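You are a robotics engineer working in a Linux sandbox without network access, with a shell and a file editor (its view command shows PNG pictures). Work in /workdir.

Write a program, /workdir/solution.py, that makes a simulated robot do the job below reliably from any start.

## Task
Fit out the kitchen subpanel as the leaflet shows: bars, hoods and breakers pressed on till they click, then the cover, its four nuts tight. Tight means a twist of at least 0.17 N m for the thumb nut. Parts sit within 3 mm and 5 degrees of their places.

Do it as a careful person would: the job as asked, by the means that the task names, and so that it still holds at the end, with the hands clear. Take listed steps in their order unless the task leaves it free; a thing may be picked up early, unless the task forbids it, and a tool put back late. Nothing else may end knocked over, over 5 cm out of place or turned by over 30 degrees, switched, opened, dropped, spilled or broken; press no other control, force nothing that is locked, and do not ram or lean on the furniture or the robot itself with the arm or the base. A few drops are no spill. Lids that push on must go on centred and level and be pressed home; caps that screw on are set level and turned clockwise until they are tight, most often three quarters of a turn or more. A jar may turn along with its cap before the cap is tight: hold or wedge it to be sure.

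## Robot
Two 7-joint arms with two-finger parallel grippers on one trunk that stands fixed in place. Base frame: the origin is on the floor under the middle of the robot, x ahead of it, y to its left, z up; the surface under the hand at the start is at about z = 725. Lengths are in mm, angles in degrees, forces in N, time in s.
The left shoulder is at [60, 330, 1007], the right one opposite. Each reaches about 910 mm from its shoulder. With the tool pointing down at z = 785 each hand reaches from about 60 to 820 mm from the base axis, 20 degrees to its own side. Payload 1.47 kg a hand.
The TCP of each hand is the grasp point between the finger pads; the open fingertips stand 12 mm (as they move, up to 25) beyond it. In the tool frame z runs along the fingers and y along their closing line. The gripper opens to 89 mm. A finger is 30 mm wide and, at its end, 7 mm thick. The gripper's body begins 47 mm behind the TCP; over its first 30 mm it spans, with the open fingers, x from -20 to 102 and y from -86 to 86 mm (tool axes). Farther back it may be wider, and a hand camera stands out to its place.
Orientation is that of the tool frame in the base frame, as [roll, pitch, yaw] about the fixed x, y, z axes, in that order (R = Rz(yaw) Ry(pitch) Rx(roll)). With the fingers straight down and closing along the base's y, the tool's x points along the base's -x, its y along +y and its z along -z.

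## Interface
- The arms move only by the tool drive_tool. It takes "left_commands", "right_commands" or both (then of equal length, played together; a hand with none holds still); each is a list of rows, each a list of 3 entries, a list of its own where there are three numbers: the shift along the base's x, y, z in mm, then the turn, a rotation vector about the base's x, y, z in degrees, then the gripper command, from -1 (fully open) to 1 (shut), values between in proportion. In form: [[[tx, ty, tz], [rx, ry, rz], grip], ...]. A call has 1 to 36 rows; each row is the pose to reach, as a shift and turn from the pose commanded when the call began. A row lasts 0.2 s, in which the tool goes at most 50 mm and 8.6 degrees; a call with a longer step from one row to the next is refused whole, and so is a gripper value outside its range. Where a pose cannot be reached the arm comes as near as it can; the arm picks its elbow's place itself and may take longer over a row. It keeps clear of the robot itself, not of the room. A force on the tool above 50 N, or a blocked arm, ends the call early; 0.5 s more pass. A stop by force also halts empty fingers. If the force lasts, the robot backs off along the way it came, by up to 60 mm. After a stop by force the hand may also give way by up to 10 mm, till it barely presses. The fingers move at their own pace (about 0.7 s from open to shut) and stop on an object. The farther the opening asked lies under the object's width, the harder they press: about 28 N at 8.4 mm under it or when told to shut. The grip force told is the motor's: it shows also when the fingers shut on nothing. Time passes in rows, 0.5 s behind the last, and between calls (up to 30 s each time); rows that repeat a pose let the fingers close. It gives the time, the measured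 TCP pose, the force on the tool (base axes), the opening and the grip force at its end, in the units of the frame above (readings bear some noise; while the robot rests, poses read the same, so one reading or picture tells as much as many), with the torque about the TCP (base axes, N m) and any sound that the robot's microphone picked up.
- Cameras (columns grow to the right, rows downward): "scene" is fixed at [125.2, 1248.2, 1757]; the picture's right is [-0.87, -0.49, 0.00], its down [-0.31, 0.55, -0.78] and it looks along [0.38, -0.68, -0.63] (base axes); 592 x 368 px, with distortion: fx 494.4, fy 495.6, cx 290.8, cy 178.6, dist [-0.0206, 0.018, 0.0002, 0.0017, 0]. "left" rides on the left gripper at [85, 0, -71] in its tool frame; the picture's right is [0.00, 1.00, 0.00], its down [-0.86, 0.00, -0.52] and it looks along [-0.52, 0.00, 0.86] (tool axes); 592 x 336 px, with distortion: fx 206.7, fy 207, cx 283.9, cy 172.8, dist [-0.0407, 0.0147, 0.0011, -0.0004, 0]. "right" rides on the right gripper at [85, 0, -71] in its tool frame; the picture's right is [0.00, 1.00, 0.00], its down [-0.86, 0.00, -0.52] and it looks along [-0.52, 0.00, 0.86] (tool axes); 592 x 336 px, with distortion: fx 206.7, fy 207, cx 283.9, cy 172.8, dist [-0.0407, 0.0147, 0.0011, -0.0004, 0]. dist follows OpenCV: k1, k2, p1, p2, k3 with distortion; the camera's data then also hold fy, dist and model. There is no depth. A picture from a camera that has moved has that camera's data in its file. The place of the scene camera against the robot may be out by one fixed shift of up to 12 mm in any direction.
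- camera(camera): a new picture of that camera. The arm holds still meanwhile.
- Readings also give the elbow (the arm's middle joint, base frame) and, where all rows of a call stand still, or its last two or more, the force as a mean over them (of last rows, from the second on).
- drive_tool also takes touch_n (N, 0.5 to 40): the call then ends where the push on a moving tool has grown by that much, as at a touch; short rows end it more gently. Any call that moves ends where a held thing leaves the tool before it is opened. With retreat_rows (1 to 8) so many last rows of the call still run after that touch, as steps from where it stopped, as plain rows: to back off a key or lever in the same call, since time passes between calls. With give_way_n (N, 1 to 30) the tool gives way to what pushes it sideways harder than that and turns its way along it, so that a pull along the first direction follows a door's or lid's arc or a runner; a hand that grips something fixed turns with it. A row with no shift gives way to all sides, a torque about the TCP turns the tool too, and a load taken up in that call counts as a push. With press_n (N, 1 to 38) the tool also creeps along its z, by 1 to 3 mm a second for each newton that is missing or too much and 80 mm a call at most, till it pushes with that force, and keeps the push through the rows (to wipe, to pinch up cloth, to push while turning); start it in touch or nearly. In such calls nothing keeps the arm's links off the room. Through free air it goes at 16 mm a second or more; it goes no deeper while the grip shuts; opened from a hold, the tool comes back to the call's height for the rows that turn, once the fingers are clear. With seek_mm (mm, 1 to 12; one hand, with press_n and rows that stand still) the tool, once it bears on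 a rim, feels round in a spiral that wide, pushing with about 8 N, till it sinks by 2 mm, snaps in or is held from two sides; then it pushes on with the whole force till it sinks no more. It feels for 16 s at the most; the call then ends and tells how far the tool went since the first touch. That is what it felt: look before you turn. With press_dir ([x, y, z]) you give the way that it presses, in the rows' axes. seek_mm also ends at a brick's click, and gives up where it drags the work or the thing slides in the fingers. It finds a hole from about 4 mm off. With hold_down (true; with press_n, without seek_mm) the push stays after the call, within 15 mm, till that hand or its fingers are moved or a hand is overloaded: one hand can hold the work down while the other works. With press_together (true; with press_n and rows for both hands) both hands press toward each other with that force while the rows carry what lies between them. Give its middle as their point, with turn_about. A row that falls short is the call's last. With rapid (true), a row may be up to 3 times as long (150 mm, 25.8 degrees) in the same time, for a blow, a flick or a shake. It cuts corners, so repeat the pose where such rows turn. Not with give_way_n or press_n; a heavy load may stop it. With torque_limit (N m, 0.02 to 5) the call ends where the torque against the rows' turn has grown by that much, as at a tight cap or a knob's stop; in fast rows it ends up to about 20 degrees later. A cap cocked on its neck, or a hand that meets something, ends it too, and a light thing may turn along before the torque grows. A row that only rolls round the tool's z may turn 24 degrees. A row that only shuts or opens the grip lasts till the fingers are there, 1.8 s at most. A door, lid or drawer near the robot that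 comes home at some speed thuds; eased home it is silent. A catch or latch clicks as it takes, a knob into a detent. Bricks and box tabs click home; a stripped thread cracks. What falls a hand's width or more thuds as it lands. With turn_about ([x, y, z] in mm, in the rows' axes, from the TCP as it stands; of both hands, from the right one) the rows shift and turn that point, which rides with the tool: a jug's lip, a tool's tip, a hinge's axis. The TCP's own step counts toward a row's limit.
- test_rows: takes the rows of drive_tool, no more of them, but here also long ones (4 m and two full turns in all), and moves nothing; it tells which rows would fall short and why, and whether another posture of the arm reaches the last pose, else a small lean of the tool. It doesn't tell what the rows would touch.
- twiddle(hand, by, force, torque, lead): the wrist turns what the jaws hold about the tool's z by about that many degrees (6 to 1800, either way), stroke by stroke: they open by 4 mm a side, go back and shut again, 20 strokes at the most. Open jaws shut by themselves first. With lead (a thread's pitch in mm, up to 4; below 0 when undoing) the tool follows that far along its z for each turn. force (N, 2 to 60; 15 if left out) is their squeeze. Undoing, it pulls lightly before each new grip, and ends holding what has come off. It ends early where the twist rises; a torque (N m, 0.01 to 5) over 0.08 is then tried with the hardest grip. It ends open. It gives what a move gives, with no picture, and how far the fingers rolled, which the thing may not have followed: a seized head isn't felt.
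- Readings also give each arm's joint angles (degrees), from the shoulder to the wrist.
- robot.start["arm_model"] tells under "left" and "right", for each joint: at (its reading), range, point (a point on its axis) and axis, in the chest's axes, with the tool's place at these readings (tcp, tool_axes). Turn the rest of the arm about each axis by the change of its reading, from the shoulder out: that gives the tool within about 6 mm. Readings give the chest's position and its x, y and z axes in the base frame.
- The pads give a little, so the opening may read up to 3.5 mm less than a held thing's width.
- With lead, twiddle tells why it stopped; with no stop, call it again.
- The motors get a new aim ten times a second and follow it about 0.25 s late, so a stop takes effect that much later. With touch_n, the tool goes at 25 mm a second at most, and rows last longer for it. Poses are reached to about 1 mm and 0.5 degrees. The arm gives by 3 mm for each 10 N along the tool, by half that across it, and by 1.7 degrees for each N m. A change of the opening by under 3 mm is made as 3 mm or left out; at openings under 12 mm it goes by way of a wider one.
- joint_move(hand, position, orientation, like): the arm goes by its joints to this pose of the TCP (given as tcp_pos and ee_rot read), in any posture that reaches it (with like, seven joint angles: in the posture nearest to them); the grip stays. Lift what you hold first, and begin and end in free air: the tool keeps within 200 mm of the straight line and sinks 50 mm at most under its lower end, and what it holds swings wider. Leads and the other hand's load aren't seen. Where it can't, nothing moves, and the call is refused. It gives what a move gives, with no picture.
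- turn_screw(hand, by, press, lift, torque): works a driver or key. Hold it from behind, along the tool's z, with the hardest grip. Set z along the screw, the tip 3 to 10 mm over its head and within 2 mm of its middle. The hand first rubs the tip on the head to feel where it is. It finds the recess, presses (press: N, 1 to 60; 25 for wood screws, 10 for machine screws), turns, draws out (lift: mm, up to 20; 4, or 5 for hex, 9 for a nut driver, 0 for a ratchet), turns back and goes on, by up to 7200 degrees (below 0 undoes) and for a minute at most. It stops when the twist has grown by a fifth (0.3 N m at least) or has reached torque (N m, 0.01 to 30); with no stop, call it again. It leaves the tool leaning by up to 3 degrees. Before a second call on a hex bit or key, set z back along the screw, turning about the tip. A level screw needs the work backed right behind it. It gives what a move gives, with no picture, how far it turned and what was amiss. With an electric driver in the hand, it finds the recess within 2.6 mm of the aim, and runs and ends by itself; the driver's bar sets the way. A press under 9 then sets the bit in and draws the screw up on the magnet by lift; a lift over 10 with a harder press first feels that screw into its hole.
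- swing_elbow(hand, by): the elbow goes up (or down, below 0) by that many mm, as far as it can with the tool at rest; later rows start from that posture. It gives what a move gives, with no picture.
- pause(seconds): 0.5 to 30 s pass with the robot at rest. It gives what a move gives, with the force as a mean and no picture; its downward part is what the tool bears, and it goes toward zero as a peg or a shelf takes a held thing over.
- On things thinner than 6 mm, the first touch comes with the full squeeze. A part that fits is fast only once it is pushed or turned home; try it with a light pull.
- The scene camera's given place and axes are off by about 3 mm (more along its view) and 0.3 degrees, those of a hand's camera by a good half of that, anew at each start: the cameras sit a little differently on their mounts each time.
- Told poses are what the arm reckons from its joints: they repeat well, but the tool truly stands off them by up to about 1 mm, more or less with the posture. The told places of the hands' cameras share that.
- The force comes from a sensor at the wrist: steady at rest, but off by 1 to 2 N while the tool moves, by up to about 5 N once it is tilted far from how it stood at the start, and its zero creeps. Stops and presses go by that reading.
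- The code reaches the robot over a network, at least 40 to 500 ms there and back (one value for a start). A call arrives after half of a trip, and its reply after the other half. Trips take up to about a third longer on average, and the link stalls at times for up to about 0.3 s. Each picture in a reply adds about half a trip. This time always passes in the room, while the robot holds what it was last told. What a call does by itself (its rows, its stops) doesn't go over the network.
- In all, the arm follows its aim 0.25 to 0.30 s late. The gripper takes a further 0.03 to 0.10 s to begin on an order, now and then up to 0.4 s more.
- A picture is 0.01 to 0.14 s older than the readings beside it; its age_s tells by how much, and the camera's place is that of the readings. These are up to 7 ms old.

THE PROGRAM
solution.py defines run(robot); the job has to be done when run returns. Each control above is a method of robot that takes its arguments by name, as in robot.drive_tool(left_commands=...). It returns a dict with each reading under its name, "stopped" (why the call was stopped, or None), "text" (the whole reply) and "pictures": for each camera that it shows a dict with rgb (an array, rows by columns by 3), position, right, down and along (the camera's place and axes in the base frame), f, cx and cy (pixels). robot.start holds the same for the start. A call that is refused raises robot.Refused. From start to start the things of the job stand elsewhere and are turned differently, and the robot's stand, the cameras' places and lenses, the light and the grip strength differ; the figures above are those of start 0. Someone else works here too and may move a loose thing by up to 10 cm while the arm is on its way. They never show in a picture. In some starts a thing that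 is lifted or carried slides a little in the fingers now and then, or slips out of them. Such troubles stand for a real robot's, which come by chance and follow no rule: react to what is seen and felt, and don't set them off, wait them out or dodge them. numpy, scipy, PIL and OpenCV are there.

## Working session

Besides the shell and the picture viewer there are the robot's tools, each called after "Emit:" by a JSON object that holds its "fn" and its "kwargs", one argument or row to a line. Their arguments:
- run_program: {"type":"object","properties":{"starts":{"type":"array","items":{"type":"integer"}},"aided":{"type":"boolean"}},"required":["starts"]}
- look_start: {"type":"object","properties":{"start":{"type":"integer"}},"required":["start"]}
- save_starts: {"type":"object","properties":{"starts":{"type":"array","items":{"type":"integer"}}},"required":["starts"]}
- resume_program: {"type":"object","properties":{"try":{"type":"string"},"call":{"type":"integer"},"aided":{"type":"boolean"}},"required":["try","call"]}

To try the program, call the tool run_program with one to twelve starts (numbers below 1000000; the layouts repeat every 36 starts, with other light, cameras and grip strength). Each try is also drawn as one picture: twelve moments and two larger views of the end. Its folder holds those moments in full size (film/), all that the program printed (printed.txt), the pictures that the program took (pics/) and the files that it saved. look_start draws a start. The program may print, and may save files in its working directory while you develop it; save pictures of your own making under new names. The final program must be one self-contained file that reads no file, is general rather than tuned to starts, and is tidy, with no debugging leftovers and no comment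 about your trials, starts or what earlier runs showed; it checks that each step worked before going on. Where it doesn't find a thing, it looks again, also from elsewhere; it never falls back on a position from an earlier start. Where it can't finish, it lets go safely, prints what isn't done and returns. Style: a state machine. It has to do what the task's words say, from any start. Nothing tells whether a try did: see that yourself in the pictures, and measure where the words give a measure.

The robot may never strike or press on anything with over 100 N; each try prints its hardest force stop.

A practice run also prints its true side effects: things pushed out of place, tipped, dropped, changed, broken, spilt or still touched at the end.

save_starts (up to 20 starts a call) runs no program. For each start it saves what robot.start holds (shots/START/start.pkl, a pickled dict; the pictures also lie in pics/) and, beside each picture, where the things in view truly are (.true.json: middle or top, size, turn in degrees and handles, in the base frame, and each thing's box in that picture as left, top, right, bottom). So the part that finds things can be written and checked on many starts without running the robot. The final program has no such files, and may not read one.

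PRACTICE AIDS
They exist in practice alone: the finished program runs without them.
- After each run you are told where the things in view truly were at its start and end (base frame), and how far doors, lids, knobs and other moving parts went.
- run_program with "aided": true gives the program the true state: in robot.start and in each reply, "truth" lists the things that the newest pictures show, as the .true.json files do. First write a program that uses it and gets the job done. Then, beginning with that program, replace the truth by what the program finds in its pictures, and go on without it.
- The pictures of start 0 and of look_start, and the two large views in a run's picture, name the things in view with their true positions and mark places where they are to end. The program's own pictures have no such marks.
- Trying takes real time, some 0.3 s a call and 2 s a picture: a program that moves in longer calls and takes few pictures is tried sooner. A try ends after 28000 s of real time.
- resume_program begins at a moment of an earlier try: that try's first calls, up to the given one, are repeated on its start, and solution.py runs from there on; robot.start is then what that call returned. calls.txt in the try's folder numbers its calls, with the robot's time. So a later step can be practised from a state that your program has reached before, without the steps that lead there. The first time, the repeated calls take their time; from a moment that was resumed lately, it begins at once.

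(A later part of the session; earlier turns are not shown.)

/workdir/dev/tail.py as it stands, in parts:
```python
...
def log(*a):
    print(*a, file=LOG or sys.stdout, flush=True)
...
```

```bash
cd /workdir && python3 - <<'E'
import re,glob
out=[];n=0
for f in sorted(glob.glob('runs/02[1-9]*/log.txt')):
    st=None;first=False
    for l in open(f):
        m=re.match(r'== \d+ (\w+)',l)
        if m: st=m.group(1); first=True
        m=re.match(r'   align a\d+_(\w+) met (\S+) moved \[(.*?)\] \[(.*?)\]',l)
        if m and first and st in('insert','put_down','hand_over'):
            first=False;n+=1; v=[float(x) for x in m.group(3).split()]; r=[float(x) for x in m.group(4).split()]
            if v[2]>2 or abs(r[1])>3: out.append(f"{f[6:8]}.{f.split('start')[1][:-8]} {m.group(1)[:4]} {st[:3]} z{v[2]} r{r[1]} m{m.group(2)}")
print(n,len(out)); print('; '.join(out))
E
grep -E "^(PLAN|!!|   stray|\[)" runs/029_start57/log.txt | sed -n '/cover slipped/,$p' | cut -c1-330 | head -14
```

```text
1138 31
21.100 grou ins z1.1 r-4.1 m0.75; 21.102 grou ins z2.4 r1.7 m0.81; 21.102 nut put z3.3 r-0.1 m0.36; 21.103 nut ins z7.5 r-1.5 m0.68; 21.104 sing han z-1.6 r3.4 m0.49; 21.105 neut ins z9.1 r-2.8 m0.41; 21.105 sing han z2.5 r-1.4 m0.42; 21.106 grou put z8.0 r1.7 m0.52; 21.106 grou han z3.3 r-0.3 m0.68; 25.108 nut ins z4.5 r-1.1 m0.42; 25.108 nut put z4.0 r-1.0 m0.45; 25.115 neut ins z13.1 r0.7 m0.34; 25.117 sing han z3.0 r2.0 m0.50; 25.117 sing ins z3.9 r-1.1 m0.81; 27.121 neut ins z9.2 r-0.9 m0.35; 27.121 hood ins z2.5 r1.3 m0.65; 27.122 grou ins z2.6 r0.6 m0.72; 27.129 doub han z1.6 r-3.8 m0.43; 27.129 grou han z2.4 r-2.3 m0.76; 27.129 sing han z2.5 r0.8 m0.41; 28.16 neut ins z10.8 r-0.4 m0.38; 28.4 neut ins z7.6 r-0.3 m0.42; 29.50 sing han z-1.8 r3.1 m0.55; 29.50 cove put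 z14.8 r1.0 m0.35; 29.52 sing ins z2.4 r1.2 m0.42; 29.52 cove put z7.4 r3.3 m0.33; 29.54 sing ins z0.5 r-4.3 m0.50; 29.55 neut han z2.3 r-0.6 m0.54; 29.56 doub ins z2.2 r-0.8 m0.69; 29.56 cove put z3.4 r-0.2 m0.39; 29.57 grou han z2.0 r-3.7 m0.80
!! Setback in recover: the cover slipped out
[('enclosur', [622.0, 86.0, 766.0]), ('leaflet', [886.0, 17.0, 857.0]), ('cover', [998.0, 831.0, 739.0]), ('nut', [479.0, 216.0, 733.0]), ('nut', [481.0, 309.0, 733.0]), ('nut', [476.0, -181.0, 733.0]), ('nut', [423.0, 239.0, 733.0])] [array([-2.6, -2.4,  1.3]), array([ 0.9, -2.9, -1.9])]
!! Setback in choose: no way to go on with the cover
[('enclosur', [622.0, 86.0, 766.0]), ('leaflet', [886.0, 17.0, 857.0]), ('cover', [997.0, 831.0, 739.0]), ('nut', [479.0, 216.0, 733.0]), ('nut', [480.0, 309.0, 733.0]), ('nut', [423.0, 239.0, 733.0]), ('nut', [476.0, -181.0, 733.0])] [array([-2.6, -2.4,  1.3]), array([ 0.9, -2.9, -1.9])]
!! Setback in choose: no way to go on with the cover
[('enclosur', [622.0, 86.0, 766.0]), ('leaflet', [886.0, 17.0, 857.0]), ('cover', [998.0, 831.0, 739.0]), ('nut', [479.0, 216.0, 733.0]), ('nut', [480.0, 309.0, 733.0]), ('nut', [423.0, 239.0, 733.0]), ('nut', [476.0, -181.0, 733.0])] [array([-2.6, -2.4,  1.3]), array([ 0.9, -2.9, -1.9])]
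!! Setback in choose: no way to go on with the cover
[('enclosur', [622.0, 86.0, 766.0]), ('leaflet', [886.0, 17.0, 857.0]), ('cover', [998.0, 831.0, 739.0]), ('nut', [479.0, 216.0, 733.0]), ('nut', [480.0, 309.0, 733.0]), ('nut', [423.0, 239.0, 733.0]), ('nut', [476.0, -182.0, 733.0])] [array([-2.6, -2.4,  1.3]), array([ 0.9, -2.9, -1.9])]
!! Setback in choose: no way to go on with the cover
[('enclosur', [622.0, 86.0, 766.0]), ('leaflet', [886.0, 17.0, 857.0]), ('cover', [999.0, 831.0, 739.0]), ('nut', [479.0, 216.0, 733.0]), ('nut', [423.0, 238.0, 733.0]), ('nut', [480.0, 309.0, 733.0]), ('nut', [476.0, -181.0, 733.0])] [array([-2.6, -2.4,  1.3]), array([ 0.9, -2.9, -1.9])]
!! Setback in choose: no way to go on with the cover
[('enclosur', [622.0, 86.0, 766.0]), ('leaflet', [886.0, 17.0, 857.0]), ('cover', None), ('nut', [479.0, 216.0, 733.0]), ('nut', [423.0, 239.0, 733.0]), ('nut', [476.0, -181.0, 733.0]), ('nut', [481.0, 310.0, 733.0])] [array([-2.6, -2.4,  1.3]), array([ 0.9, -2.9, -1.9])]
   stray cover merit 1.19 [619.6   8.6 814.4] err [ 0.6  0.6 -0.6]
PLAN cover right cost 3.8 w14 at [632.2   3.6 838. ] tilt 6 up [-0.  -0.1  1. ] -> None [ 627.6 -314.6  764. ] tilt 0 up [ 0. -0.  1.]
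```

```bash
cd /workdir && wc -l src/p*.py && cat src/p5.py
```

```text
   183 src/p1.py
   317 src/p2.py
   446 src/p3.py
   238 src/p4.py
   334 src/p5.py
   528 src/p6.py
  2046 total
# ---------------------------------------------------------------- planning

EASY_REACH = 697
DROP = 11.5


@dataclass
class Plan:
    """A hand takes a thing by a grasp and brings it to a goal, perhaps by way of the other hand."""
    cost: float
    thing: Thing
    hand: Hand
    pose: np.ndarray
    grasp: Grasp
    goal: np.ndarray
    seat: tuple = None
    site: np.ndarray = None
    second: Grasp = None

    def tool_poses(self):
        """The poses that each hand has to reach."""
        if self.site is None:
            return {self.hand: [self.pose @ self.grasp.pose, self.goal @ self.grasp.pose]}
        taking = self.site @ self.second.pose
        return {self.hand: [self.pose @ self.grasp.pose, self.site @ self.grasp.pose],
                self.hand.other: [backed(taking, 130), taking, self.goal @ self.second.pose]}


def grasps_of(thing):
    """The ways to hold a thing. A stray part is pinched from above as it lies, if need be with less play."""
    shape, grasps = thing.shape, []
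    if not thing.astray or shape is COVER:
        return shape.grasps
    leans = frame(grid(steps(30, 15), steps(45, 15), [0]))
    tools = inverse(thing.pose) @ (upright_tool(thing.middle, np.arange(0, 360, 15))[:, None] @ leans).reshape(-1, 4, 4)
    x, y, z = np.moveaxis((shape.skin[0] - shape.middle) @ tools[:, :3, :3], -1, 0)
    _, across, along = np.moveaxis(shape.skin[1] @ tools[:, :3, :3], -1, 0)
    faces = [ramp(side * across, 0.5, 1) * ramp(np.abs(along), 0.6, 0.1) for side in (-1, 1)]
    for offset, depth in itertools.product(steps(shape.radius + 5, 7), (6, 10, 15, 22)):
        strip = np.abs(x - offset) < 14
        tip = np.where(strip, z, 1e3).min(1) + depth
        pinched = strip & (z < tip[:, None])
        low, high = np.where(pinched, y, 1e3).min(1), np.where(pinched, y, -1e3).max(1)
        area = shape.step ** 2 * np.minimum(*[(pinched * face * (np.abs(y - end[:, None]) < 5)).sum(1)
                                              for face, end in zip(faces, (low, high))])
        for k in np.flatnonzero((area > 25) & (high - low < FULLY_OPEN - 8)):
            width, middle = 2 * np.ceil((high - low)[k] / 2), (low + high)[k] / 2
            pose = tools[k] @ shift((offset, middle, tip[k] - fingertip(width)))
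            cost = 300 / area[k] + np.hypot(offset, middle) / 15 + 30 / depth
            grasps += [Grasp(pose, width, cost), Grasp(pose, width - PLAY / 2, cost + 5)]
    return grasps


class Planner:
    """Finds the easiest way to get a part to its seat, or else nearer to that.

    graze: by how much the hand may brush other things; lane: where nothing is to be put down.
    """

    SITES = frame(grid([-15, 0, 15], [-20, 0], [-30, 0, 30])[:, None], grid([520], [-220, -110, 0, 110], [870])).reshape(-1, 4, 4)

    def __init__(self, job, graze=0.0):
        self.job, self.hands, self.panel, self.graze = job, job.hands, job.panel, graze
        self.lane = Boxes()

    def obstacles(self, thing):
        return boxes_of(other for other in self.job.things if other is not thing)

    def crowding(self, tools, widths, obstacles):
        """A cost for the nearness of the open hand to the obstacles; infinite where it would hit them or the bench."""
        cost = np.full(len(tools), np.inf)
        for width in np.unique(widths):
            body = gripper(width, width + PLAY)
            index = np.flatnonzero((widths == width) & (body.lowest(tools) > BENCH + 2))
            gap = body.gap(tools[index], obstacles, 15, -self.graze) + self.graze
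            cost[index] = np.where(gap > 1, 16 / (np.abs(gap) + 2) - 0.9, np.inf)
        return cost

    def ratings(self, places, grasps, obstacles, lift=0.0):
        """Cost of holding a thing, as an array over the hands, its places and the grasps."""
        tools = places[:, None] @ np.array([grasp.pose for grasp in grasps])
        widths = np.broadcast_to([grasp.width for grasp in grasps], tools.shape[:2])
        cost = np.array([hand.strain(tools) for hand in self.hands]) + [grasp.cost for grasp in grasps]
        open_ones = np.isfinite(cost).any(0)
        near = self.crowding(tools[open_ones], widths[open_ones], obstacles)
        if lift:
            near = np.minimum(near, 8 + self.crowding(raised(tools[open_ones], lift), widths[open_ones], obstacles))
        cost[:, open_ones] += near
        for hand, tool in self.job.failures:
            alike = (norm(tools[..., :3, 3] - tool[:3, 3], axis=-1) < 15) & ((tools * tool)[..., :3, :3].sum((-1, -2)) > 2.9)
            cost[self.hands.index(hand)] += 4 * alike
        return cost

    def picks(self, thing):
        """The best pick of a thing by each hand and grasp: its cost, and the thing's pose among its like turns."""
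        places = thing.pose @ thing.shape.turns[:1 if thing.astray else None]
        grasps = grasps_of(thing)
        cost = self.ratings(places, grasps, self.obstacles(thing))
        cameras = (places[:, None] @ np.array([grasp.pose for grasp in grasps]) @ CAMERA)[..., :3]
        cost += 2 * ENCLOSURE.bounds.at(self.panel.pose).hide(thing.middle, cameras.reshape(-1, 3)).reshape(cost.shape[1:])
        return cost.min(1), places[cost.argmin(1)]

    def fittings(self, shape, seat):
        """The same for holding a part in its seat."""
        places = self.panel.pose @ shift(seat) @ shape.turns
        fits = np.array([grasp.fits for grasp in shape.grasps])
        grasps = [grasp for grasp in shape.grasps if grasp.fits]
        cost = np.full((2, len(places), len(fits)), np.inf)
        cost[..., fits] = self.ratings(places, grasps, boxes_of([self.panel, self.job.leaflet]), DROP * bool(shape.push))
        cost[..., fits] += [tilt_of(grasp.pose) / 10 for grasp in grasps]
        return cost.min(1), places[cost.argmin(1)]

    def first_in_reach(self, plans):
        for plan in sorted(plans, key=lambda plan: plan.cost)[:10]:
            short = [(hand, tools) for hand, tools in plan.tool_poses().items() if not hand.can_reach(*tools)]
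            if not short:
                return plan
        return None

    def next_move(self, steps_left):
        """A plan that gets a stray back onto the bench, the enclosure into reach, or a part toward its seat."""
        strays = [thing for thing in self.job.loose if thing.astray]
        later = [seat for step in steps_left for _, seat in step]
        seats = later if steps_left[0][0][0] is COVER else [seat for _, seat in steps_left[0]]
        self.lane, plan = self.swept(self.pull(later, later)[0]), None
        if strays:
            return self.set_aside(strays, self.hands)
        if self.shortfall(seats, np.zeros((1, 3)))[0] > 8:
            move, in_the_way = self.pull(seats, later)
            self.lane += self.swept(move)
            if move.any():
                plan = self.set_aside(in_the_way, self.hands) or self.wall_grip(move)
        for shape, seat in steps_left[0]:
            plan = plan or self.fit(shape, seat)
        return plan

    def fit(self, shape, seat):
        """A plan that fits one of the parts of this shape, or that prepares for it."""
        fit_cost, goals = self.fittings(shape, seat)
        things = [thing for thing in self.job.loose if thing.shape is shape and thing.pose is not None]
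        picks, plans = {thing: self.picks(thing) for thing in things}, []
        for thing, (cost, poses) in picks.items():
            total = cost + fit_cost
            for h, k in cheapest(total, 5):
                plans.append(Plan(total[h, k], thing, self.hands[h], poses[h, k], shape.grasps[k], goals[h, k], seat))
        if not (shape.small or shape.large) and min([plan.cost for plan in plans], default=np.inf) > fit_cost.min() + 8:
            for thing in sorted(things, key=lambda thing: picks[thing][0].min())[:2]:
                plans += self.hand_overs(thing, *picks[thing], fit_cost, goals, seat)
        takers = [hand for hand, cost in zip(self.hands, fit_cost.min(1)) if cost < fit_cost.min() + 4]
        return self.first_in_reach(plans) or self.set_aside(things, takers, True) or self.make_room(things, takers)

    def hand_overs(self, thing, pick_cost, poses, fit_cost, goals, seat):
        grasps, plans = thing.shape.grasps, []
        for h, giver in enumerate(self.hands):
            firsts = np.array([k for k, in cheapest(pick_cost[h], 80)], int)
            for j, in cheapest(fit_cost[1 - h], 24):
                second = grasps[j]
                for k, gap in list(zip(*self.compatible(grasps, firsts, second)))[:12]:
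                    sites = self.sites(thing.shape, giver, grasps[k], second)
                    cost = giver.strain(sites @ grasps[k].pose) + giver.other.strain(sites @ second.pose)
                    cost += 2 * (self.panel.shape.bounds.at(self.panel.pose).hide(1e4 * Z, sites[:, :3, 3] * (X + Y) + BENCH * Z))
                    total = pick_cost[h, k] + fit_cost[1 - h, j] + cost.min() / 2 + 20 / gap
                    if np.isfinite(total):
                        plans.append(Plan(total, thing, giver, poses[h, k], grasps[k], goals[1 - h, j], seat,
                                          sites[cost.argmin()], second))
        return plans

    @staticmethod
    def compatible(grasps, firsts, second):
        """Those of the first grasps that leave room for the second hand to come and the first to go, with their gaps."""
        taker = gripper(second.width, second.width + PLAY).at(second.pose)
        poses, gaps = np.array([grasp.pose for grasp in grasps]), np.full(len(grasps), np.inf)
        widths = np.array([grasp.width for grasp in grasps])
        for coming, going in ((0, 0), (30, 0), (0, 30)):
            for width in np.unique(widths[firsts]):
                index = firsts[widths[firsts] == width]
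                tools = shift(coming * second.pose[:3, 2]) @ backed(poses[index], going)
                gaps[index] = np.minimum(gaps[index], gripper(width, width + PLAY).gap(tools, taker, 12))
            firsts = firsts[gaps[firsts] > 4]
        return firsts, gaps[firsts]

    def sites(self, shape, giver, first, second):
        """Poses of a part between the hands, with the two tools in a V."""
        own, other = first.pose[:3, 2], second.pose[:3, 2]
        up, left = -unit(own + other + 1e-3), unit(other - own + 1e-3) * giver.side
        return self.SITES @ inverse(from_axes(unit(np.cross(left, up)), up, shape.middle))

    def free_spots(self, thing):
        """Places on the bench with room for the thing, and a cost for each."""
        low, high = self.job.area
        halves = np.sort(thing.shape.bounds.halves[0])
        radius = halves[1] if thing.shape.large else norm(halves[1:])
        spots = grid(*[np.arange(low[k] + radius + 10, high[k] - radius, 20) for k in (0, 1)], [BENCH + 5])
        post = Boxes(np.eye(4), (0, 0, 60))
        room = post.gap(shift(spots), self.obstacles(thing) + self.lane, radius + 60) - radius
        spots = spots[(room > 10) & ~self.job.taken(spots, radius)] * (X + Y)
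        return spots, 60 / (post.gap(shift(spots + BENCH * Z), self.obstacles(thing), radius + 60) - radius + 1) - 1

    def set_aside(self, things, takers, improve=False, held_by=None):
        """A plan that puts one of the things down elsewhere, as well placed as can be for a hand that fits it."""
        plans = []
        for thing in things:
            shape, obstacles = thing.shape, self.obstacles(thing)
            spots, spot_cost = self.free_spots(thing)
            spot_cost += norm(spots - thing.middle * (X + Y), axis=1) / 300
            places = shift(spots)[:, None, None] @ spin(np.arange(0, 360, 30))[:, None] @ thing.rests
            cost = self.prospect(shape, places, takers)
            if shape.large:
                corners = (places @ np.c_[shape.bounds.corners()[0], np.ones(8)].T)[..., :2, :].swapaxes(-1, -2)
                outside = ((corners < self.job.area[0]) | (corners > self.job.area[1])).any((-1, -2))
                cost[outside | (shape.bounds.gap(places, obstacles + self.lane).reshape(cost.shape) < 12)] = np.inf
            if improve:
                cost[cost > self.prospect(shape, thing.pose, takers) - 0.5] = np.inf
            cost += spot_cost[:, None, None]
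            grasps = [held_by.grasp] if held_by else grasps_of(thing)
            if not grasps:
                continue
            ends = thing.rests @ np.array([grasp.pose for grasp in grasps])[:, None]
            lowest = np.array([gripper(grasp.width, grasp.width + PLAY).lowest(end) for grasp, end in zip(grasps, ends)])
            falls = np.maximum(BENCH + 2.5 - lowest, 0)
            fall_cost = np.where((falls < 16) & (tilt_of(ends) < 62), falls, np.inf)
            if held_by:
                picks = [(0, held_by, thing.pose, 0)]
            else:
                outlook = (cost.min((0, 1), initial=np.inf) + fall_cost + (tilt_of(ends) / 30) ** 2).min(1)
                pick_cost, poses = self.picks(thing)
                picks = [(pick_cost[h, k], self.hands[h], poses[h, k], k) for h, k in cheapest(pick_cost + outlook, 40)]
            for first, hand, pose, k in picks:
                grasp, usable = grasps[k], np.isfinite(fall_cost[k])
                goals = raised(places[:, :, usable], falls[k, usable]).reshape(-1, 4, 4)
                total = (cost + fall_cost[k])[:, :, usable].ravel() + hand.strain(goals @ grasp.pose) + first
                best = np.array(cheapest(total, 12), int).ravel()
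                total = total[best] + self.crowding(goals[best] @ grasp.pose, np.full(len(best), grasp.width), obstacles)
                plans += [Plan(total[j], thing, hand, pose, grasp, goals[best[j]]) for j, in cheapest(total, 5 if held_by else 1)]
        return self.first_in_reach(plans)

    def prospect(self, shape, poses, takers):
        """A rough cost of fitting a part that lies in these poses: lying down, it goes by the other hand."""
        middles, upright = poses[..., :2, :3] @ shape.middle + poses[..., :2, 3], poses[..., 2, 2]
        passed = (upright < 0.9) & (not shape.small)
        distance = np.min([np.where(passed, norm(middles - hand.other.shoulder[:2], axis=-1),
                                    norm(middles - hand.shoulder[:2], axis=-1)) for hand in takers], 0)
        height = poses[..., 2, :3] @ shape.middle + poses[..., 2, 3] - BENCH
        return np.maximum(distance - 600, 0) / 12 + (1 - upright) * (20 if shape.small else 3) + height / 15

    def drag(self, things):
        """A plan that drags one of the larger things under the shut fingertips, toward where it can be taken."""
        legs = np.array([0, 5, 10, 15, 20, 35, 55, 80, 105])
        ends = np.tile(grid(np.union1d(-legs, legs), np.union1d(-legs, legs), [0]), (2, 1))
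        corners = ends * np.repeat([X, Y], len(ends) // 2, 0)
        paths = np.r_[np.linspace(0 * ends, corners, 6), np.linspace(corners, ends, 6)] @ self.panel.pose[:3, :3].T
        lengths, leans, plans = np.abs(ends).sum(1), frame(grid(steps(15, 15), steps(15, 15), [0])), []
        for thing in filter(lambda thing: 30 < thing.shape.radius < 100, things):
            obstacles, middles = self.obstacles(thing), (thing.middle + paths[-1])[:, :2]
            gaps = thing.shape.boxes.gap(shift(paths + 3 * Z) @ thing.pose, obstacles, 1).reshape(paths.shape[:2])
            free = (gaps > gaps[0] - 1.5).all(0) & corners.any(1) & ((middles > self.job.area[0]) & (middles < self.job.area[1])).all(1)
            ways = np.array(cheapest(np.where(free, lengths, np.inf), 160), int).ravel()
            takings = grasps_of(thing)
            takings = takings[::2 * (len(takings) // 8000) + 1]
            outlook = [self.ratings(shift([end]) @ thing.pose, takings, obstacles).min() for end in paths[-1, ways]]
            outlook += lengths[ways] / 30 + 4 * (corners != ends).any(1)[ways]
            places, outlook = shift(paths[5, ways[np.argsort(outlook)[:12]]]) @ thing.pose, np.sort(outlook)[:12]
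            top = np.append(thing.middle[:2], boxes_of([thing]).corners()[..., 2].max())
            grasps = [Grasp(inverse(thing.pose) @ backed(tool @ shift(off * X), fingertip(0)), 0.0, abs(off) / 4)
                      for turn in range(0, 360, 15) for tool in upright_tool(top, turn) @ leans for off in (0, -9, 9)]
            cost = self.ratings(np.concatenate([[thing.pose], (thing.pose + places) / 2, places]), grasps, obstacles)
            cost = cost[:, :1] + np.maximum(*np.split(cost[:, 1:], 2, 1)) + outlook[:, None]
            plans += [Plan(cost[h, j, k], thing, self.hands[h], thing.pose, grasps[k], places[j]) for h, j, k in cheapest(cost, 5)]
        return self.first_in_reach(plans)

    def make_room(self, things, takers):
        """A plan that gets things out of a place where they can't be taken as needed, or that clears it."""
        neighbours = [other for other in self.job.loose if other not in things and other.pose is not None
                      and not other.shape.large and other.shape.boxes.gap(other.pose, boxes_of(things), 60)[0] < 50]
        self.lane += boxes_of(things).grown(50)
        return self.set_aside(things, takers) or self.set_aside(neighbours, self.hands)

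    def shortfall(self, seats, moves):
        """How far the worst of the seats is out of easy reach after each move of the enclosure."""
        points = apply(self.panel.pose, seats)[:, :2] + moves[:, None, :2]
        return np.min([norm(points - hand.shoulder[:2], axis=2) for hand in self.hands], 0).max(1) - EASY_REACH

    def swept(self, move):
        return sum((ENCLOSURE.bounds.at(shift(move * part) @ self.panel.pose) for part in (0.15, 0.4, 0.7, 1)), Boxes())

    def hindrances(self, moves):
        """For each move of the enclosure: a cost, and which of the other things it would hit or box in."""
        poses = shift(moves * np.linspace(0, 1, 6)[:, None, None]) @ self.panel.pose
        corners = ENCLOSURE.bounds.at(self.panel.pose).corners()[0, :, :2] + moves[:, None, :2]
        inside = ((corners > self.job.area[0] - 10) & (corners < self.job.area[1] + 10)).all((1, 2))
        cost, blocks = np.where(inside | ~moves.any(1), norm(moves, axis=1), np.inf), {}
        for thing in self.job.things:
            if thing is not self.panel and thing.pose is not None:
                gaps = ENCLOSURE.bounds.gap(poses, boxes_of([thing])).reshape(6, -1)
                room = 6 if thing.shape.large else 12 if thing.shape.small else 24
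                blocks[thing] = gaps.min(0) < np.minimum(gaps[0] - 1, room)
                cost += blocks[thing] * (300 if thing.shape.large else 50)
        return cost, blocks

    def pull(self, seats, later):
        """The best move of the enclosure that brings the seats into reach, and the things in its way."""
        moves = grid(np.arange(-170, 1, 10), steps(80, 10), [0])
        cost, blocks = self.hindrances(moves)
        rest = self.shortfall(later, moves)
        best = (cost + 20 * np.maximum(self.shortfall(seats, moves), 0) + np.where(rest > 0, 30 + rest, 0)).argmin()
        return moves[best], [thing for thing, block in blocks.items() if block[best] and not thing.shape.large]

    def shove(self, things):
        """A plan that moves the enclosure off one of the things, which lies too close to it."""
        moves = grid(steps(40, 10), steps(40, 10), [0])
        cost, _ = self.hindrances(moves)
        for thing in things:
            gaps = ENCLOSURE.bounds.gap(shift(moves) @ self.panel.pose, boxes_of([thing]), 30)
            total = np.where((gaps > 24) & (gaps > gaps[~moves.any(1)] + 8), cost, np.inf)
            if total.min() < 300:
                return self.wall_grip(moves[total.argmin()])
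        return None

    def wall_grip(self, move):
        """A plan that holds the enclosure by a long wall for that move."""
        grasps = [Grasp(upright_tool((x, y, 47 + fingertip(3)), turn), 3.0, abs(x) / 30)
                  for x in steps(80, 20) for y in (-103.6, 103.6) for turn in (0, 180)]
        places = np.array([self.panel.pose, shift(move) @ self.panel.pose])
        cost = self.ratings(places, grasps, self.obstacles(self.panel)).sum(1)
        return self.first_in_reach([Plan(cost[h, k], self.panel, self.hands[h], places[0], grasps[k], places[1])
                                    for h, k in cheapest(cost, 6)])


def cheapest(costs, count):
    """Indices of the lowest finite costs."""
    order = np.argsort(costs, axis=None)[:count]
    return list(zip(*np.unravel_index(order[np.isfinite(costs.ravel()[order])], costs.shape)))
```

```bash
cd /workdir && cat src/p6.py
```

```text
# ---------------------------------------------------------------- the job

VIEWPOINTS = [
    {"right": [(415, -330), (665, -330), (665, -80), (415, -80)],
     "left": [(415, 660), (665, 660), (665, 420), (665, 170), (415, 170), (415, 420)]},
    {"right": [(540, -420), (740, -200), (540, -200), (540, 40)], "left": [(540, 540), (740, 300), (540, 300)]},
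]
TAKEN = (3, 0.5, 0.5, 0.2, 0.3, 0.2), grid(steps(5, 1), [0], [0], [0], [0], [0])
CARRIED = (0.6, 0.5, 4, 0.2, 1.5, 0.2), grid([0], [0], np.arange(-3, 13), [0], steps(9, 1.5), [0])
THREAD = 6
SEATED = 5
TWIST = 0.28
MOST_SETBACKS = 9
MOST_PLANS = 25


class Job:
    """The state machine: each state is a method that does its step and returns the next state."""

    def __init__(self, robot):
        self.refusal = robot.Refused
        readings = dict(robot.start)
        self.hands = [Hand(robot, name, readings) for name in HANDS]
        self.hands[0].other, self.hands[1].other = reversed(self.hands)
        self.panel, self.leaflet = Thing(ENCLOSURE), Thing(LEAFLET)
        self.loose = [Thing(shape) for step in STEPS for shape, _ in step]
        self.steps = [list(step) for step in STEPS]
        self.area = self.plan = self.lost = None
        self.failures, self.misses, self.blocked, self.snapped = [], [], [], []
        self.setbacks = self.plans = self.awaited = 0
        self.outdated = False

    def run(self):
        state = self.survey
        while state:
            state = self.step(state)

    def step(self, state):
        try:
            return state()
        except (Setback, self.refusal) as trouble:
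            print(f"Setback in {state.__name__}: {trouble}")
            self.setbacks += 1
            if state in (self.give_up, self.finish):
                return None
            return self.recover if self.setbacks <= MOST_SETBACKS else self.give_up

    @property
    def things(self):
        return [self.panel, self.leaflet, *self.loose]

    @property
    def missing(self):
        return [thing for thing in self.things if thing.pose is None]

    @property
    def holder(self):
        return next((hand for hand in self.hands if hand.load), None)

    @property
    def popped(self):
        """How many of the pressed-on parts are out of their catches, going by the clicks and pops that were heard."""
        return max(len(self.snapped) - sum(hand.clicks for hand in self.hands), 0)

    def taken(self, spots, radius):
        return (norm(spots[:, None, :2] - np.reshape(self.blocked, (-1, 2)), axis=2) < radius + 60).any(1)

    # ---- moving and looking

    def travel(self, hand, goal):
        obstacles = boxes_of([self.leaflet]) + hand.other.body.at(hand.other.pose)
        hand.follow(hand.route(hand.pose, goal, obstacles), 25 if hand.load else 40)
        if hand.load and not hand.holds(hand.grasp.width):
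            raise Setback(f"the {hand.load.shape.name} slipped out")

    def park(self, hand):
        if norm(hand.pose[:3, 3] - hand.home[:3, 3]) > 20:
            self.travel(hand, hand.home)
        if (np.abs(hand.reading("joint angles")).take([0, 2]) > (100, 30)).any():
            hand.unwind()

    def hover(self, hand, tool):
        """Brings the hand over a pose, clear of everything on the bench."""
        self.park(hand.other)
        self.travel(hand, raised(tool, max(CARRY_HEIGHT - hand.body.lowest(tool), 0)))

    def descend(self, hand, tool):
        """Lines the hand up over a pose and lowers it; gives the height left where something was in the way."""
        lined_up = raised(tool, max(hand.pose[2, 3] - tool[2, 3] - 3, 0))
        touched = hand.feel(lined_up, tool)
        return hand.pose[2, 3] - tool[2, 3] if touched else 0.0

    def rise(self, hand):
        height = CARRY_HEIGHT - hand.body.lowest(hand.pose)
        if height > 1:
            hand.move(raised(hand.pose, height))

    def relocate(self, thing, view):
        """Refines the pose of a thing on the bench; tells whether the view shows it about where it was."""
        others = [other for other in self.things if other is not thing]
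        tries = level_moves(5, 1, steps(2, 1) * np.degrees(1.5 / thing.shape.radius))
        pose, met = align(thing.shape, thing.pose, [view], boxes_of(others, "cores"), LYING, tries=tries)
        matcher = Matcher([view], boxes_of(others))
        gain, seen, _ = matcher.score(thing.shape, pose[None], [view])[:, 0]
        if met < 0.3 or gain < -0.1 * seen:
            return False
        thing.pose = matcher.right_way_round(thing.shape, thing.shape.settled(pose), [view], 100)
        return True

    def measure_grasp(self, hand, view, freedom):
        """Measures how the load sits in the fingers: off their middle when just taken, or slid down when carried."""
        part, tool = hand.load, hand.pose
        blockers = boxes_of([self.panel], "cores") if freedom is TAKEN else Boxes()
        if blockers.hide(view.eye, apply(part.pose, part.shape.edges[0])).mean() > 0.5:
            return False
        pose, met = align(part.shape, part.pose, [view], blockers, freedom[0], tool[:3, :3], freedom[1])
        turned = not np.allclose(Matcher([view], blockers).right_way_round(part.shape, pose, [view], 200), pose)
        if turned or met < (0.5 if part.shape is NUT else 0.25):
            return False
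        hand.hold(part, replace(hand.grasp, pose=inverse(pose) @ tool))
        return True

    def check_grasp(self, hand, view):
        if not self.measure_grasp(hand, view, CARRIED):
            raise Setback(f"the {hand.load.shape.name} doesn't sit in the fingers as it should")

    def check_panel(self, view):
        if not self.relocate(self.panel, view):
            raise Setback("the enclosure is not where it was")

    def look_over_bench(self, viewpoints):
        views = []
        for hand in self.hands[::-1]:
            self.park(hand.other)
            hand.aim_fingers(FULLY_OPEN)
            shots = []
            for x, y in viewpoints[hand.name]:
                self.travel(hand, upright_tool((x, y, 945), 0, 31))
                shots.append(hand.shoot())
            if hand.wood is None:
                hand.offset = np.median([OpenFingers.camera_offset(picture, tool) for picture, tool, _ in shots], 0)
                hand.wood = np.median([np.log(rgb[0] / rgb[2]) for rgb in (hand.view(*shot).bench + 5 for shot in shots)])
            views += [hand.view(*shot) for shot in shots]
        return views

    def look_closely(self, place):
        """Views from six points over a place."""
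        views = []
        eyes = apply(place, [(-100, -45, 0), (0, -45, 0), (100, -45, 0), (100, 45, 0), (0, 45, 0), (-100, 45, 0)])
        hand = min(self.hands, key=lambda hand: norm(eyes - hand.shoulder, axis=1).max())
        self.park(hand.other)
        hand.aim_fingers(FULLY_OPEN)
        for eye in eyes:
            outward = (eye - hand.shoulder) * (X + Y)
            at = hand.shoulder * (X + Y) + unit(outward) * np.clip(norm(outward) - 50, 340, EASY_REACH - 15) + 885 * Z
            self.travel(hand, upright_tool(at, heading(outward), 8))
            views.append(hand.look())
        return views

    def fingertips_on(self, shape, seat, side):
        """The tool's pose with its fingertips on a part in its seat."""
        top, opening = shape.push
        return self.panel.pose @ shift(seat) @ upright_tool((0, 0, top + fingertip(opening)), side)

    def press_home(self, hand, tool, clicks):
        """Presses with the fingertips, unless the part stands proud of its seat; tells whether it did."""
        hand.feel(raised(tool, 25), raised(tool, -3))
        while hand.pose[2, 3] > tool[2, 3] + SEATED:
            if not hand.sinks(8):
                return False
        hand.press(47, clicks)
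        return True

    def ways_on(self):
        """Plans for the next move, from the most careful on. A part that can't be taken as usual counts as astray."""
        for graze in (0, 2):
            yield Planner(self, graze).next_move(self.steps)
        wanted = [thing for thing in self.loose if thing.pose is not None and thing.shape in dict(self.steps[0])]
        stuck = [thing for thing in self.loose if thing.astray] or wanted
        for thing in stuck:
            thing.astray = True
        for graze in (2, 4):
            yield Planner(self, graze).next_move(self.steps)
        yield Planner(self).shove(stuck)
        for graze in (0, 4):
            yield Planner(self, graze).drag(stuck)

    # ---- states

    def survey(self):
        """Looks over the bench with both hands, and again from elsewhere while anything is missing."""
        views, last_pose = [], self.panel.pose
        for hand in self.hands:
            hand.unwind()
        for viewpoints in VIEWPOINTS:
            views += self.look_over_bench(viewpoints)
            for thing in self.panel, *self.loose:
                thing.pose, thing.astray = None, False
            detect([self.panel], [], views)
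            if self.panel.pose is None:
                self.panel.pose = last_pose
            detect(self.missing, [self.panel, self.leaflet], views)
            if not self.missing:
                break
        if self.panel.pose is None or self.leaflet.pose is None:
            raise Setback("not found: " + ", ".join(thing.shape.name for thing in self.missing))
        if self.area is None:
            corners = boxes_of([self.panel, *self.loose]).corners().reshape(-1, 3)[:, :2]
            self.area = np.array([corners.min(0), corners.max(0)])
        self.blocked, self.outdated = [], False
        return self.search if self.missing else self.choose

    def search(self):
        """Looks for a part that has fallen into the enclosure, or onto other things near where it was lost."""
        lost = self.lost or self.panel
        thing = max(self.missing, key=lambda thing: (thing.shape is lost.shape, thing.shape.radius))
        known = [other for other in self.things if other.pose is not None]
        best = 0.45
        for place in self.panel.pose, shift(lost.middle):
            backdrops = [Backdrop(view, known) for view in self.look_closely(place)]
            merit, pose = find_stray(thing.shape, backdrops, boxes_of(known), self.misses)
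            if merit > best:
                best, thing.pose, thing.astray = merit, pose, True
            if best > 0.9:
                break
        return self.choose

    def choose(self):
        """Plans the next move: a part toward its seat, or the enclosure into reach."""
        if not self.steps:
            return self.finish
        if self.outdated:
            return self.survey
        for hand in self.hands:
            self.park(hand)
        if self.popped:
            return self.press_again
        self.plans += 1
        if self.plans > MOST_PLANS:
            return self.give_up
        self.plan = next(filter(None, self.ways_on()), None)
        if not self.plan:
            self.misses = []
            raise Setback(f"no way to go on with the {self.steps[0][0][0].name}")
        return self.fish if self.plan.thing.astray else self.pick

    def pick(self):
        plan = self.plan
        hand, thing, width = plan.hand, plan.thing, plan.grasp.width
        thing.pose = plan.pose
        if plan.seat:
            plan.goal = inverse(self.panel.pose) @ plan.goal
        if plan.seat and thing.shape is COVER:
            hand.aim_fingers(width + PLAY)
            self.hover(hand, self.panel.pose @ plan.goal @ plan.grasp.pose)
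            self.check_panel(hand.look())
        hand.aim_fingers(width + PLAY if width else 0)
        self.hover(hand, thing.pose @ plan.grasp.pose)
        if not self.relocate(thing, hand.look()):
            raise Setback(f"the {thing.shape.name} is not where it was")
        if norm(thing.middle - apply(plan.pose, thing.shape.middle)) > 7 or thing.pose[:3, 1] @ plan.pose[:3, 1] < 0:
            return self.choose
        tool = thing.pose @ plan.grasp.pose
        self.failures.append((hand, tool))
        if self.descend(hand, tool) > 3:
            raise Setback(f"something is in the way at the {thing.shape.name}")
        if not width:
            return self.drag
        hand.set_fingers(0)
        if not hand.holds(width):
            hand.set_fingers(width + PLAY)
            raise Setback(f"the fingers missed the {thing.shape.name}")
        self.failures.pop()
        hand.hold(thing, replace(plan.grasp, pose=plan.grasp.pose @ shift((inverse(tool) @ hand.pose)[:3, 3] * (X + Z))))
        if thing is self.panel:
            return self.pull
        self.measure_grasp(hand, hand.look(), TAKEN)
        return self.put_down if not plan.seat else self.insert if plan.site is None else self.hand_over

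    def fish(self):
        """Takes a stray part as it comes between the fingers, and lifts it gently in case it is caught."""
        plan = self.plan
        hand, thing, width = plan.hand, plan.thing, plan.grasp.width
        tool, self.outdated = thing.pose @ plan.grasp.pose, True
        self.failures.append((hand, tool))
        hand.aim_fingers(width + PLAY if width else 0)
        self.hover(hand, backed(tool, 70))
        touched = hand.feel(backed(tool, 70), tool)
        if norm(hand.pose[:3, 3] - tool[:3, 3]) > 12:
            hand.move(backed(tool, 70))
            raise Setback(f"something is in the way at the fallen {thing.shape.name}")
        if not width:
            return self.drag
        if touched:
            hand.bear(4, 3)
        hand.set_fingers(0)
        tool, opening = hand.pose, hand.reading("opening")
        hand.hold(thing, Grasp(inverse(thing.pose) @ tool, opening + 1))
        if opening < 6 or (hand.feel(raised(tool, 70), force=9) and hand.feel(backed(hand.pose, 70), force=9)):
            hand.feel(tool)
            hand.let_go(6)
            hand.move(backed(tool, 70))
            self.misses.append(apply(plan.pose, thing.shape.middle))
            raise Setback(f"the fallen {thing.shape.name} doesn't come out")
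        return self.put_down

    def drag(self):
        plan, hand = self.plan, self.plan.hand
        if not hand.feel(raised(hand.pose, -22)):
            raise Setback(f"the fingertips missed the {plan.thing.shape.name}")
        goal = shift((plan.goal - plan.pose)[:3, 3]) @ hand.pose
        hand.drive(subdivided([hand.pose, goal], 4), press_n=8, press_dir=[0, 0, -1])
        hand.move(backed(hand.pose, 40))
        self.rise(hand)
        return self.survey

    def pull(self):
        hand = self.holder
        goal = shift((self.plan.goal - self.plan.pose)[:3, 3]) @ hand.pose
        hand.drive(subdivided([hand.pose, goal], 4.8), touch_n=30)
        hand.stay(4, give_way_n=1)
        hand.let_go()
        self.rise(hand)
        self.check_panel(hand.look())
        return self.choose

    def hand_over(self):
        plan, giver = self.plan, self.holder
        taker, part, width = giver.other, giver.load, plan.second.width
        self.travel(giver, plan.site @ giver.grasp.pose)
        self.check_grasp(giver, giver.look())
        taker.aim_fingers(width + PLAY)
        self.travel(taker, backed(part.pose @ plan.second.pose, 130))
        taker.move(backed(part.pose @ plan.second.pose, 60))
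        try:
            tries = grid(steps(3, 1), steps(3, 1), steps(3, 1), [0], [0], [0])
            pose, met = align(part.shape, part.pose, [taker.look()], Boxes(), (2, 2, 2, 0.5, 1.5, 0.5), giver.pose[:3, :3], tries)
            if met < 0.25:
                raise Setback(f"the {part.shape.name} is not seen in the other hand")
            tool = pose @ plan.second.pose
            if taker.feel(backed(tool, 52), tool):
                raise Setback("the hands touched")
            taker.set_fingers(0)
            if not taker.holds(width):
                raise Setback(f"the fingers missed the {part.shape.name}")
        except Setback:
            taker.set_fingers(width + PLAY)
            taker.move(backed(taker.pose, 70))
            raise
        giver.let_go()
        taker.hold(part, plan.second)
        self.measure_grasp(taker, taker.look(), TAKEN)
        giver.move(backed(giver.pose, 110))
        return self.insert

    def put_down(self):
        hand = self.holder
        part, goal = hand.load, self.plan.goal
        self.hover(hand, goal @ hand.grasp.pose)
        seen = not part.astray and self.measure_grasp(hand, hand.look(), CARRIED)
        if self.descend(hand, raised(goal @ hand.grasp.pose, -8 if seen else -25)) > 18 and seen:
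            self.blocked.append(part.middle[:2])
            raise Setback(f"something lies where the {part.shape.name} was to go")
        hand.let_go()
        part.pose = part.shape.settled(part.pose)
        self.outdated |= not (seen and np.allclose(goal[2], self.plan.pose[2], atol=0.5))
        self.rise(hand)
        return self.choose

    def insert(self):
        """Lowers the held part into its seat, feeling round for it where it catches."""
        hand, goal = self.holder, self.plan.goal
        part = hand.load
        heights = np.arange(4, 90, 2)
        near = part.shape.boxes.gap(raised(goal, heights), self.panel.shape.boxes, 4) < 3.5
        entry = heights[near].max(initial=4) + 4
        crowded = gripper(hand.grasp.width).gap(goal @ hand.grasp.pose, self.panel.shape.boxes)[0] < 0.5
        end, slack = (THREAD, 3.3) if part.shape is NUT else (DROP * crowded, SEATED)

        def tool(height):
            return raised(self.panel.pose @ goal @ hand.grasp.pose, height)

        def height():
            return (inverse(self.panel.pose) @ part.pose)[2, 3] - goal[2, 3]

        def seated():
            return height() < end + slack and part.pose[2, 2] > np.cos(np.radians(6))

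        def sight():
            view = hand.look()
            self.check_grasp(hand, view)
            if part.shape is not COVER:
                self.check_panel(view)

        self.hover(hand, tool(0))
        self.awaited = hand.clicks + 1
        sight()
        if self.descend(hand, tool(entry)):
            raise Setback(f"something is in the way of the {part.shape.name}")
        for _ in range(5):
            sight()
            self.descend(hand, tool(end if crowded else end - 2.5))
            while not seated() and hand.sinks(6):
                pass
            if not seated() and not crowded:
                hand.bear(10, seek_mm=4)
                if part.shape is NUT:
                    self.check_grasp(hand, hand.look())
            if seated():
                return self.screw if part.shape is NUT else self.lay if part.shape is COVER else self.push if crowded else self.press
            hand.move(raised(hand.pose, entry - height()))
        raise Setback(f"the {part.shape.name} doesn't go into its seat")

    def press(self):
        hand = self.holder
        hand.press(38, self.awaited)
        return self.push if hand.clicks < self.awaited else self.leave

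    def push(self):
        """Presses the part home with the fingertips."""
        hand, shape = self.holder, self.holder.load.shape
        turn = heading((inverse(self.panel.pose) @ hand.pose)[:3, 0])
        tool = self.fingertips_on(shape, self.plan.seat, 90 * round(turn / 90))
        hand.let_go(10)
        hand.move(raised(hand.pose, 25))
        hand.aim_fingers(shape.push[1])
        hand.move(raised(tool, 28))
        if not self.press_home(hand, tool, self.awaited):
            raise Setback(f"the {shape.name} doesn't go into its seat")
        return self.leave

    def press_again(self):
        """Presses the fitted parts once more, the latest first, until the one that popped out has clicked."""
        for shape, seat in self.snapped[::-1]:
            if self.popped:
                hand, side = min(itertools.product(self.hands, (0, 180)),
                                 key=lambda way: way[0].strain(self.fingertips_on(shape, seat, way[1])))
                hand.aim_fingers(shape.push[1])
                self.hover(hand, raised(self.fingertips_on(shape, seat, side), 28))
                self.check_panel(hand.look())
                self.press_home(hand, self.fingertips_on(shape, seat, side), hand.clicks + 1)
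                self.rise(hand)
        if self.popped:
            print("Not sure that every part has clicked home.")
            self.hands[0].clicks += self.popped
        return self.choose

    def lay(self):
        """Makes sure that the cover lies flat, with all four studs through it."""
        hand = self.holder
        hand.bear(8)
        self.check_grasp(hand, hand.look())
        hand.ease()
        holes = np.c_[STUDS, np.zeros(4)]
        if (apply(hand.load.pose, holes) - apply(self.panel.pose @ self.plan.goal, holes))[:, 2].max() > 7:
            raise Setback("the cover hangs on a stud")
        if self.popped:
            raise Setback("a part popped out under the cover")
        return self.leave

    def screw(self):
        """Runs the nut down its stud until the twist tells that it is tight."""
        hand, turned, stopped = self.holder, 0, None
        at = apply(self.panel.pose, self.plan.seat) + (THREAD + 3.5 + fingertip(hand.grasp.width)) * Z
        hand.let_go()
        hand.move(upright_tool(at, heading(hand.pose[:3, 0])))
        for _ in range(4):
            if not stopped and turned < 540 * THREAD:
                reply = hand.call("twiddle", hand=hand.name, by=1800, lead=1.0, torque=TWIST)
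                turned, stopped = turned + abs(reply["fingers rolled"]), reply["stopped"]
        hand.aim_fingers(hand.reading("opening"))
        if "torque" not in str(stopped) or turned < 180 * THREAD:
            raise Setback(f"the nut isn't tight after {turned:.0f} degrees: {stopped}")
        return self.leave

    def leave(self):
        plan = self.plan
        hand = plan.hand if plan.site is None else plan.hand.other
        if hand.load:
            hand.let_go()
        self.rise(hand)
        self.loose.remove(plan.thing)
        self.panel.shape = self.panel.shape.joined(plan.thing.shape, plan.seat)
        self.steps[0].remove((plan.thing.shape, plan.seat))
        self.snapped = self.snapped + [(plan.thing.shape, plan.seat)] if plan.thing.shape.push else []
        self.steps = [step for step in self.steps if step]
        self.setbacks = self.plans = 0
        return self.choose

    def recover(self):
        """Withdraws the hands and puts down what they hold, so that the bench can be surveyed again."""
        self.outdated = True
        for hand in self.hands:
            if hand.load:
                hand.set_fingers(0)
                if hand.load is self.panel or hand.reading("opening") < 4:
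                    self.lost = replace(hand.load)
                    hand.let_go()
                elif not hand.holds(hand.grasp.width):
                    hand.load.astray, hand.grasp = True, replace(hand.grasp, width=hand.reading("opening") + 1)
            self.rise(hand)
        hand = self.holder
        if not hand:
            return self.survey
        self.park(hand.other)
        self.plan = Planner(self).set_aside([hand.load], self.hands, held_by=hand)
        if not self.plan:
            raise Setback(f"no place to put the {hand.load.shape.name} down")
        return self.put_down

    def give_up(self):
        print("Not done:", ", ".join(shape.name for step in self.steps for shape, _ in step))
        hand = self.holder
        if hand:
            hand.feel(raised(hand.pose, BENCH - 3 - hand.body.lowest(hand.pose)))
            hand.let_go()
        return self.finish

    def finish(self):
        for hand in self.hands:
            self.park(hand)
        if not self.steps:
            print("The subpanel is fitted out.")
        return None


def run(robot):
    Job(robot).run()
```

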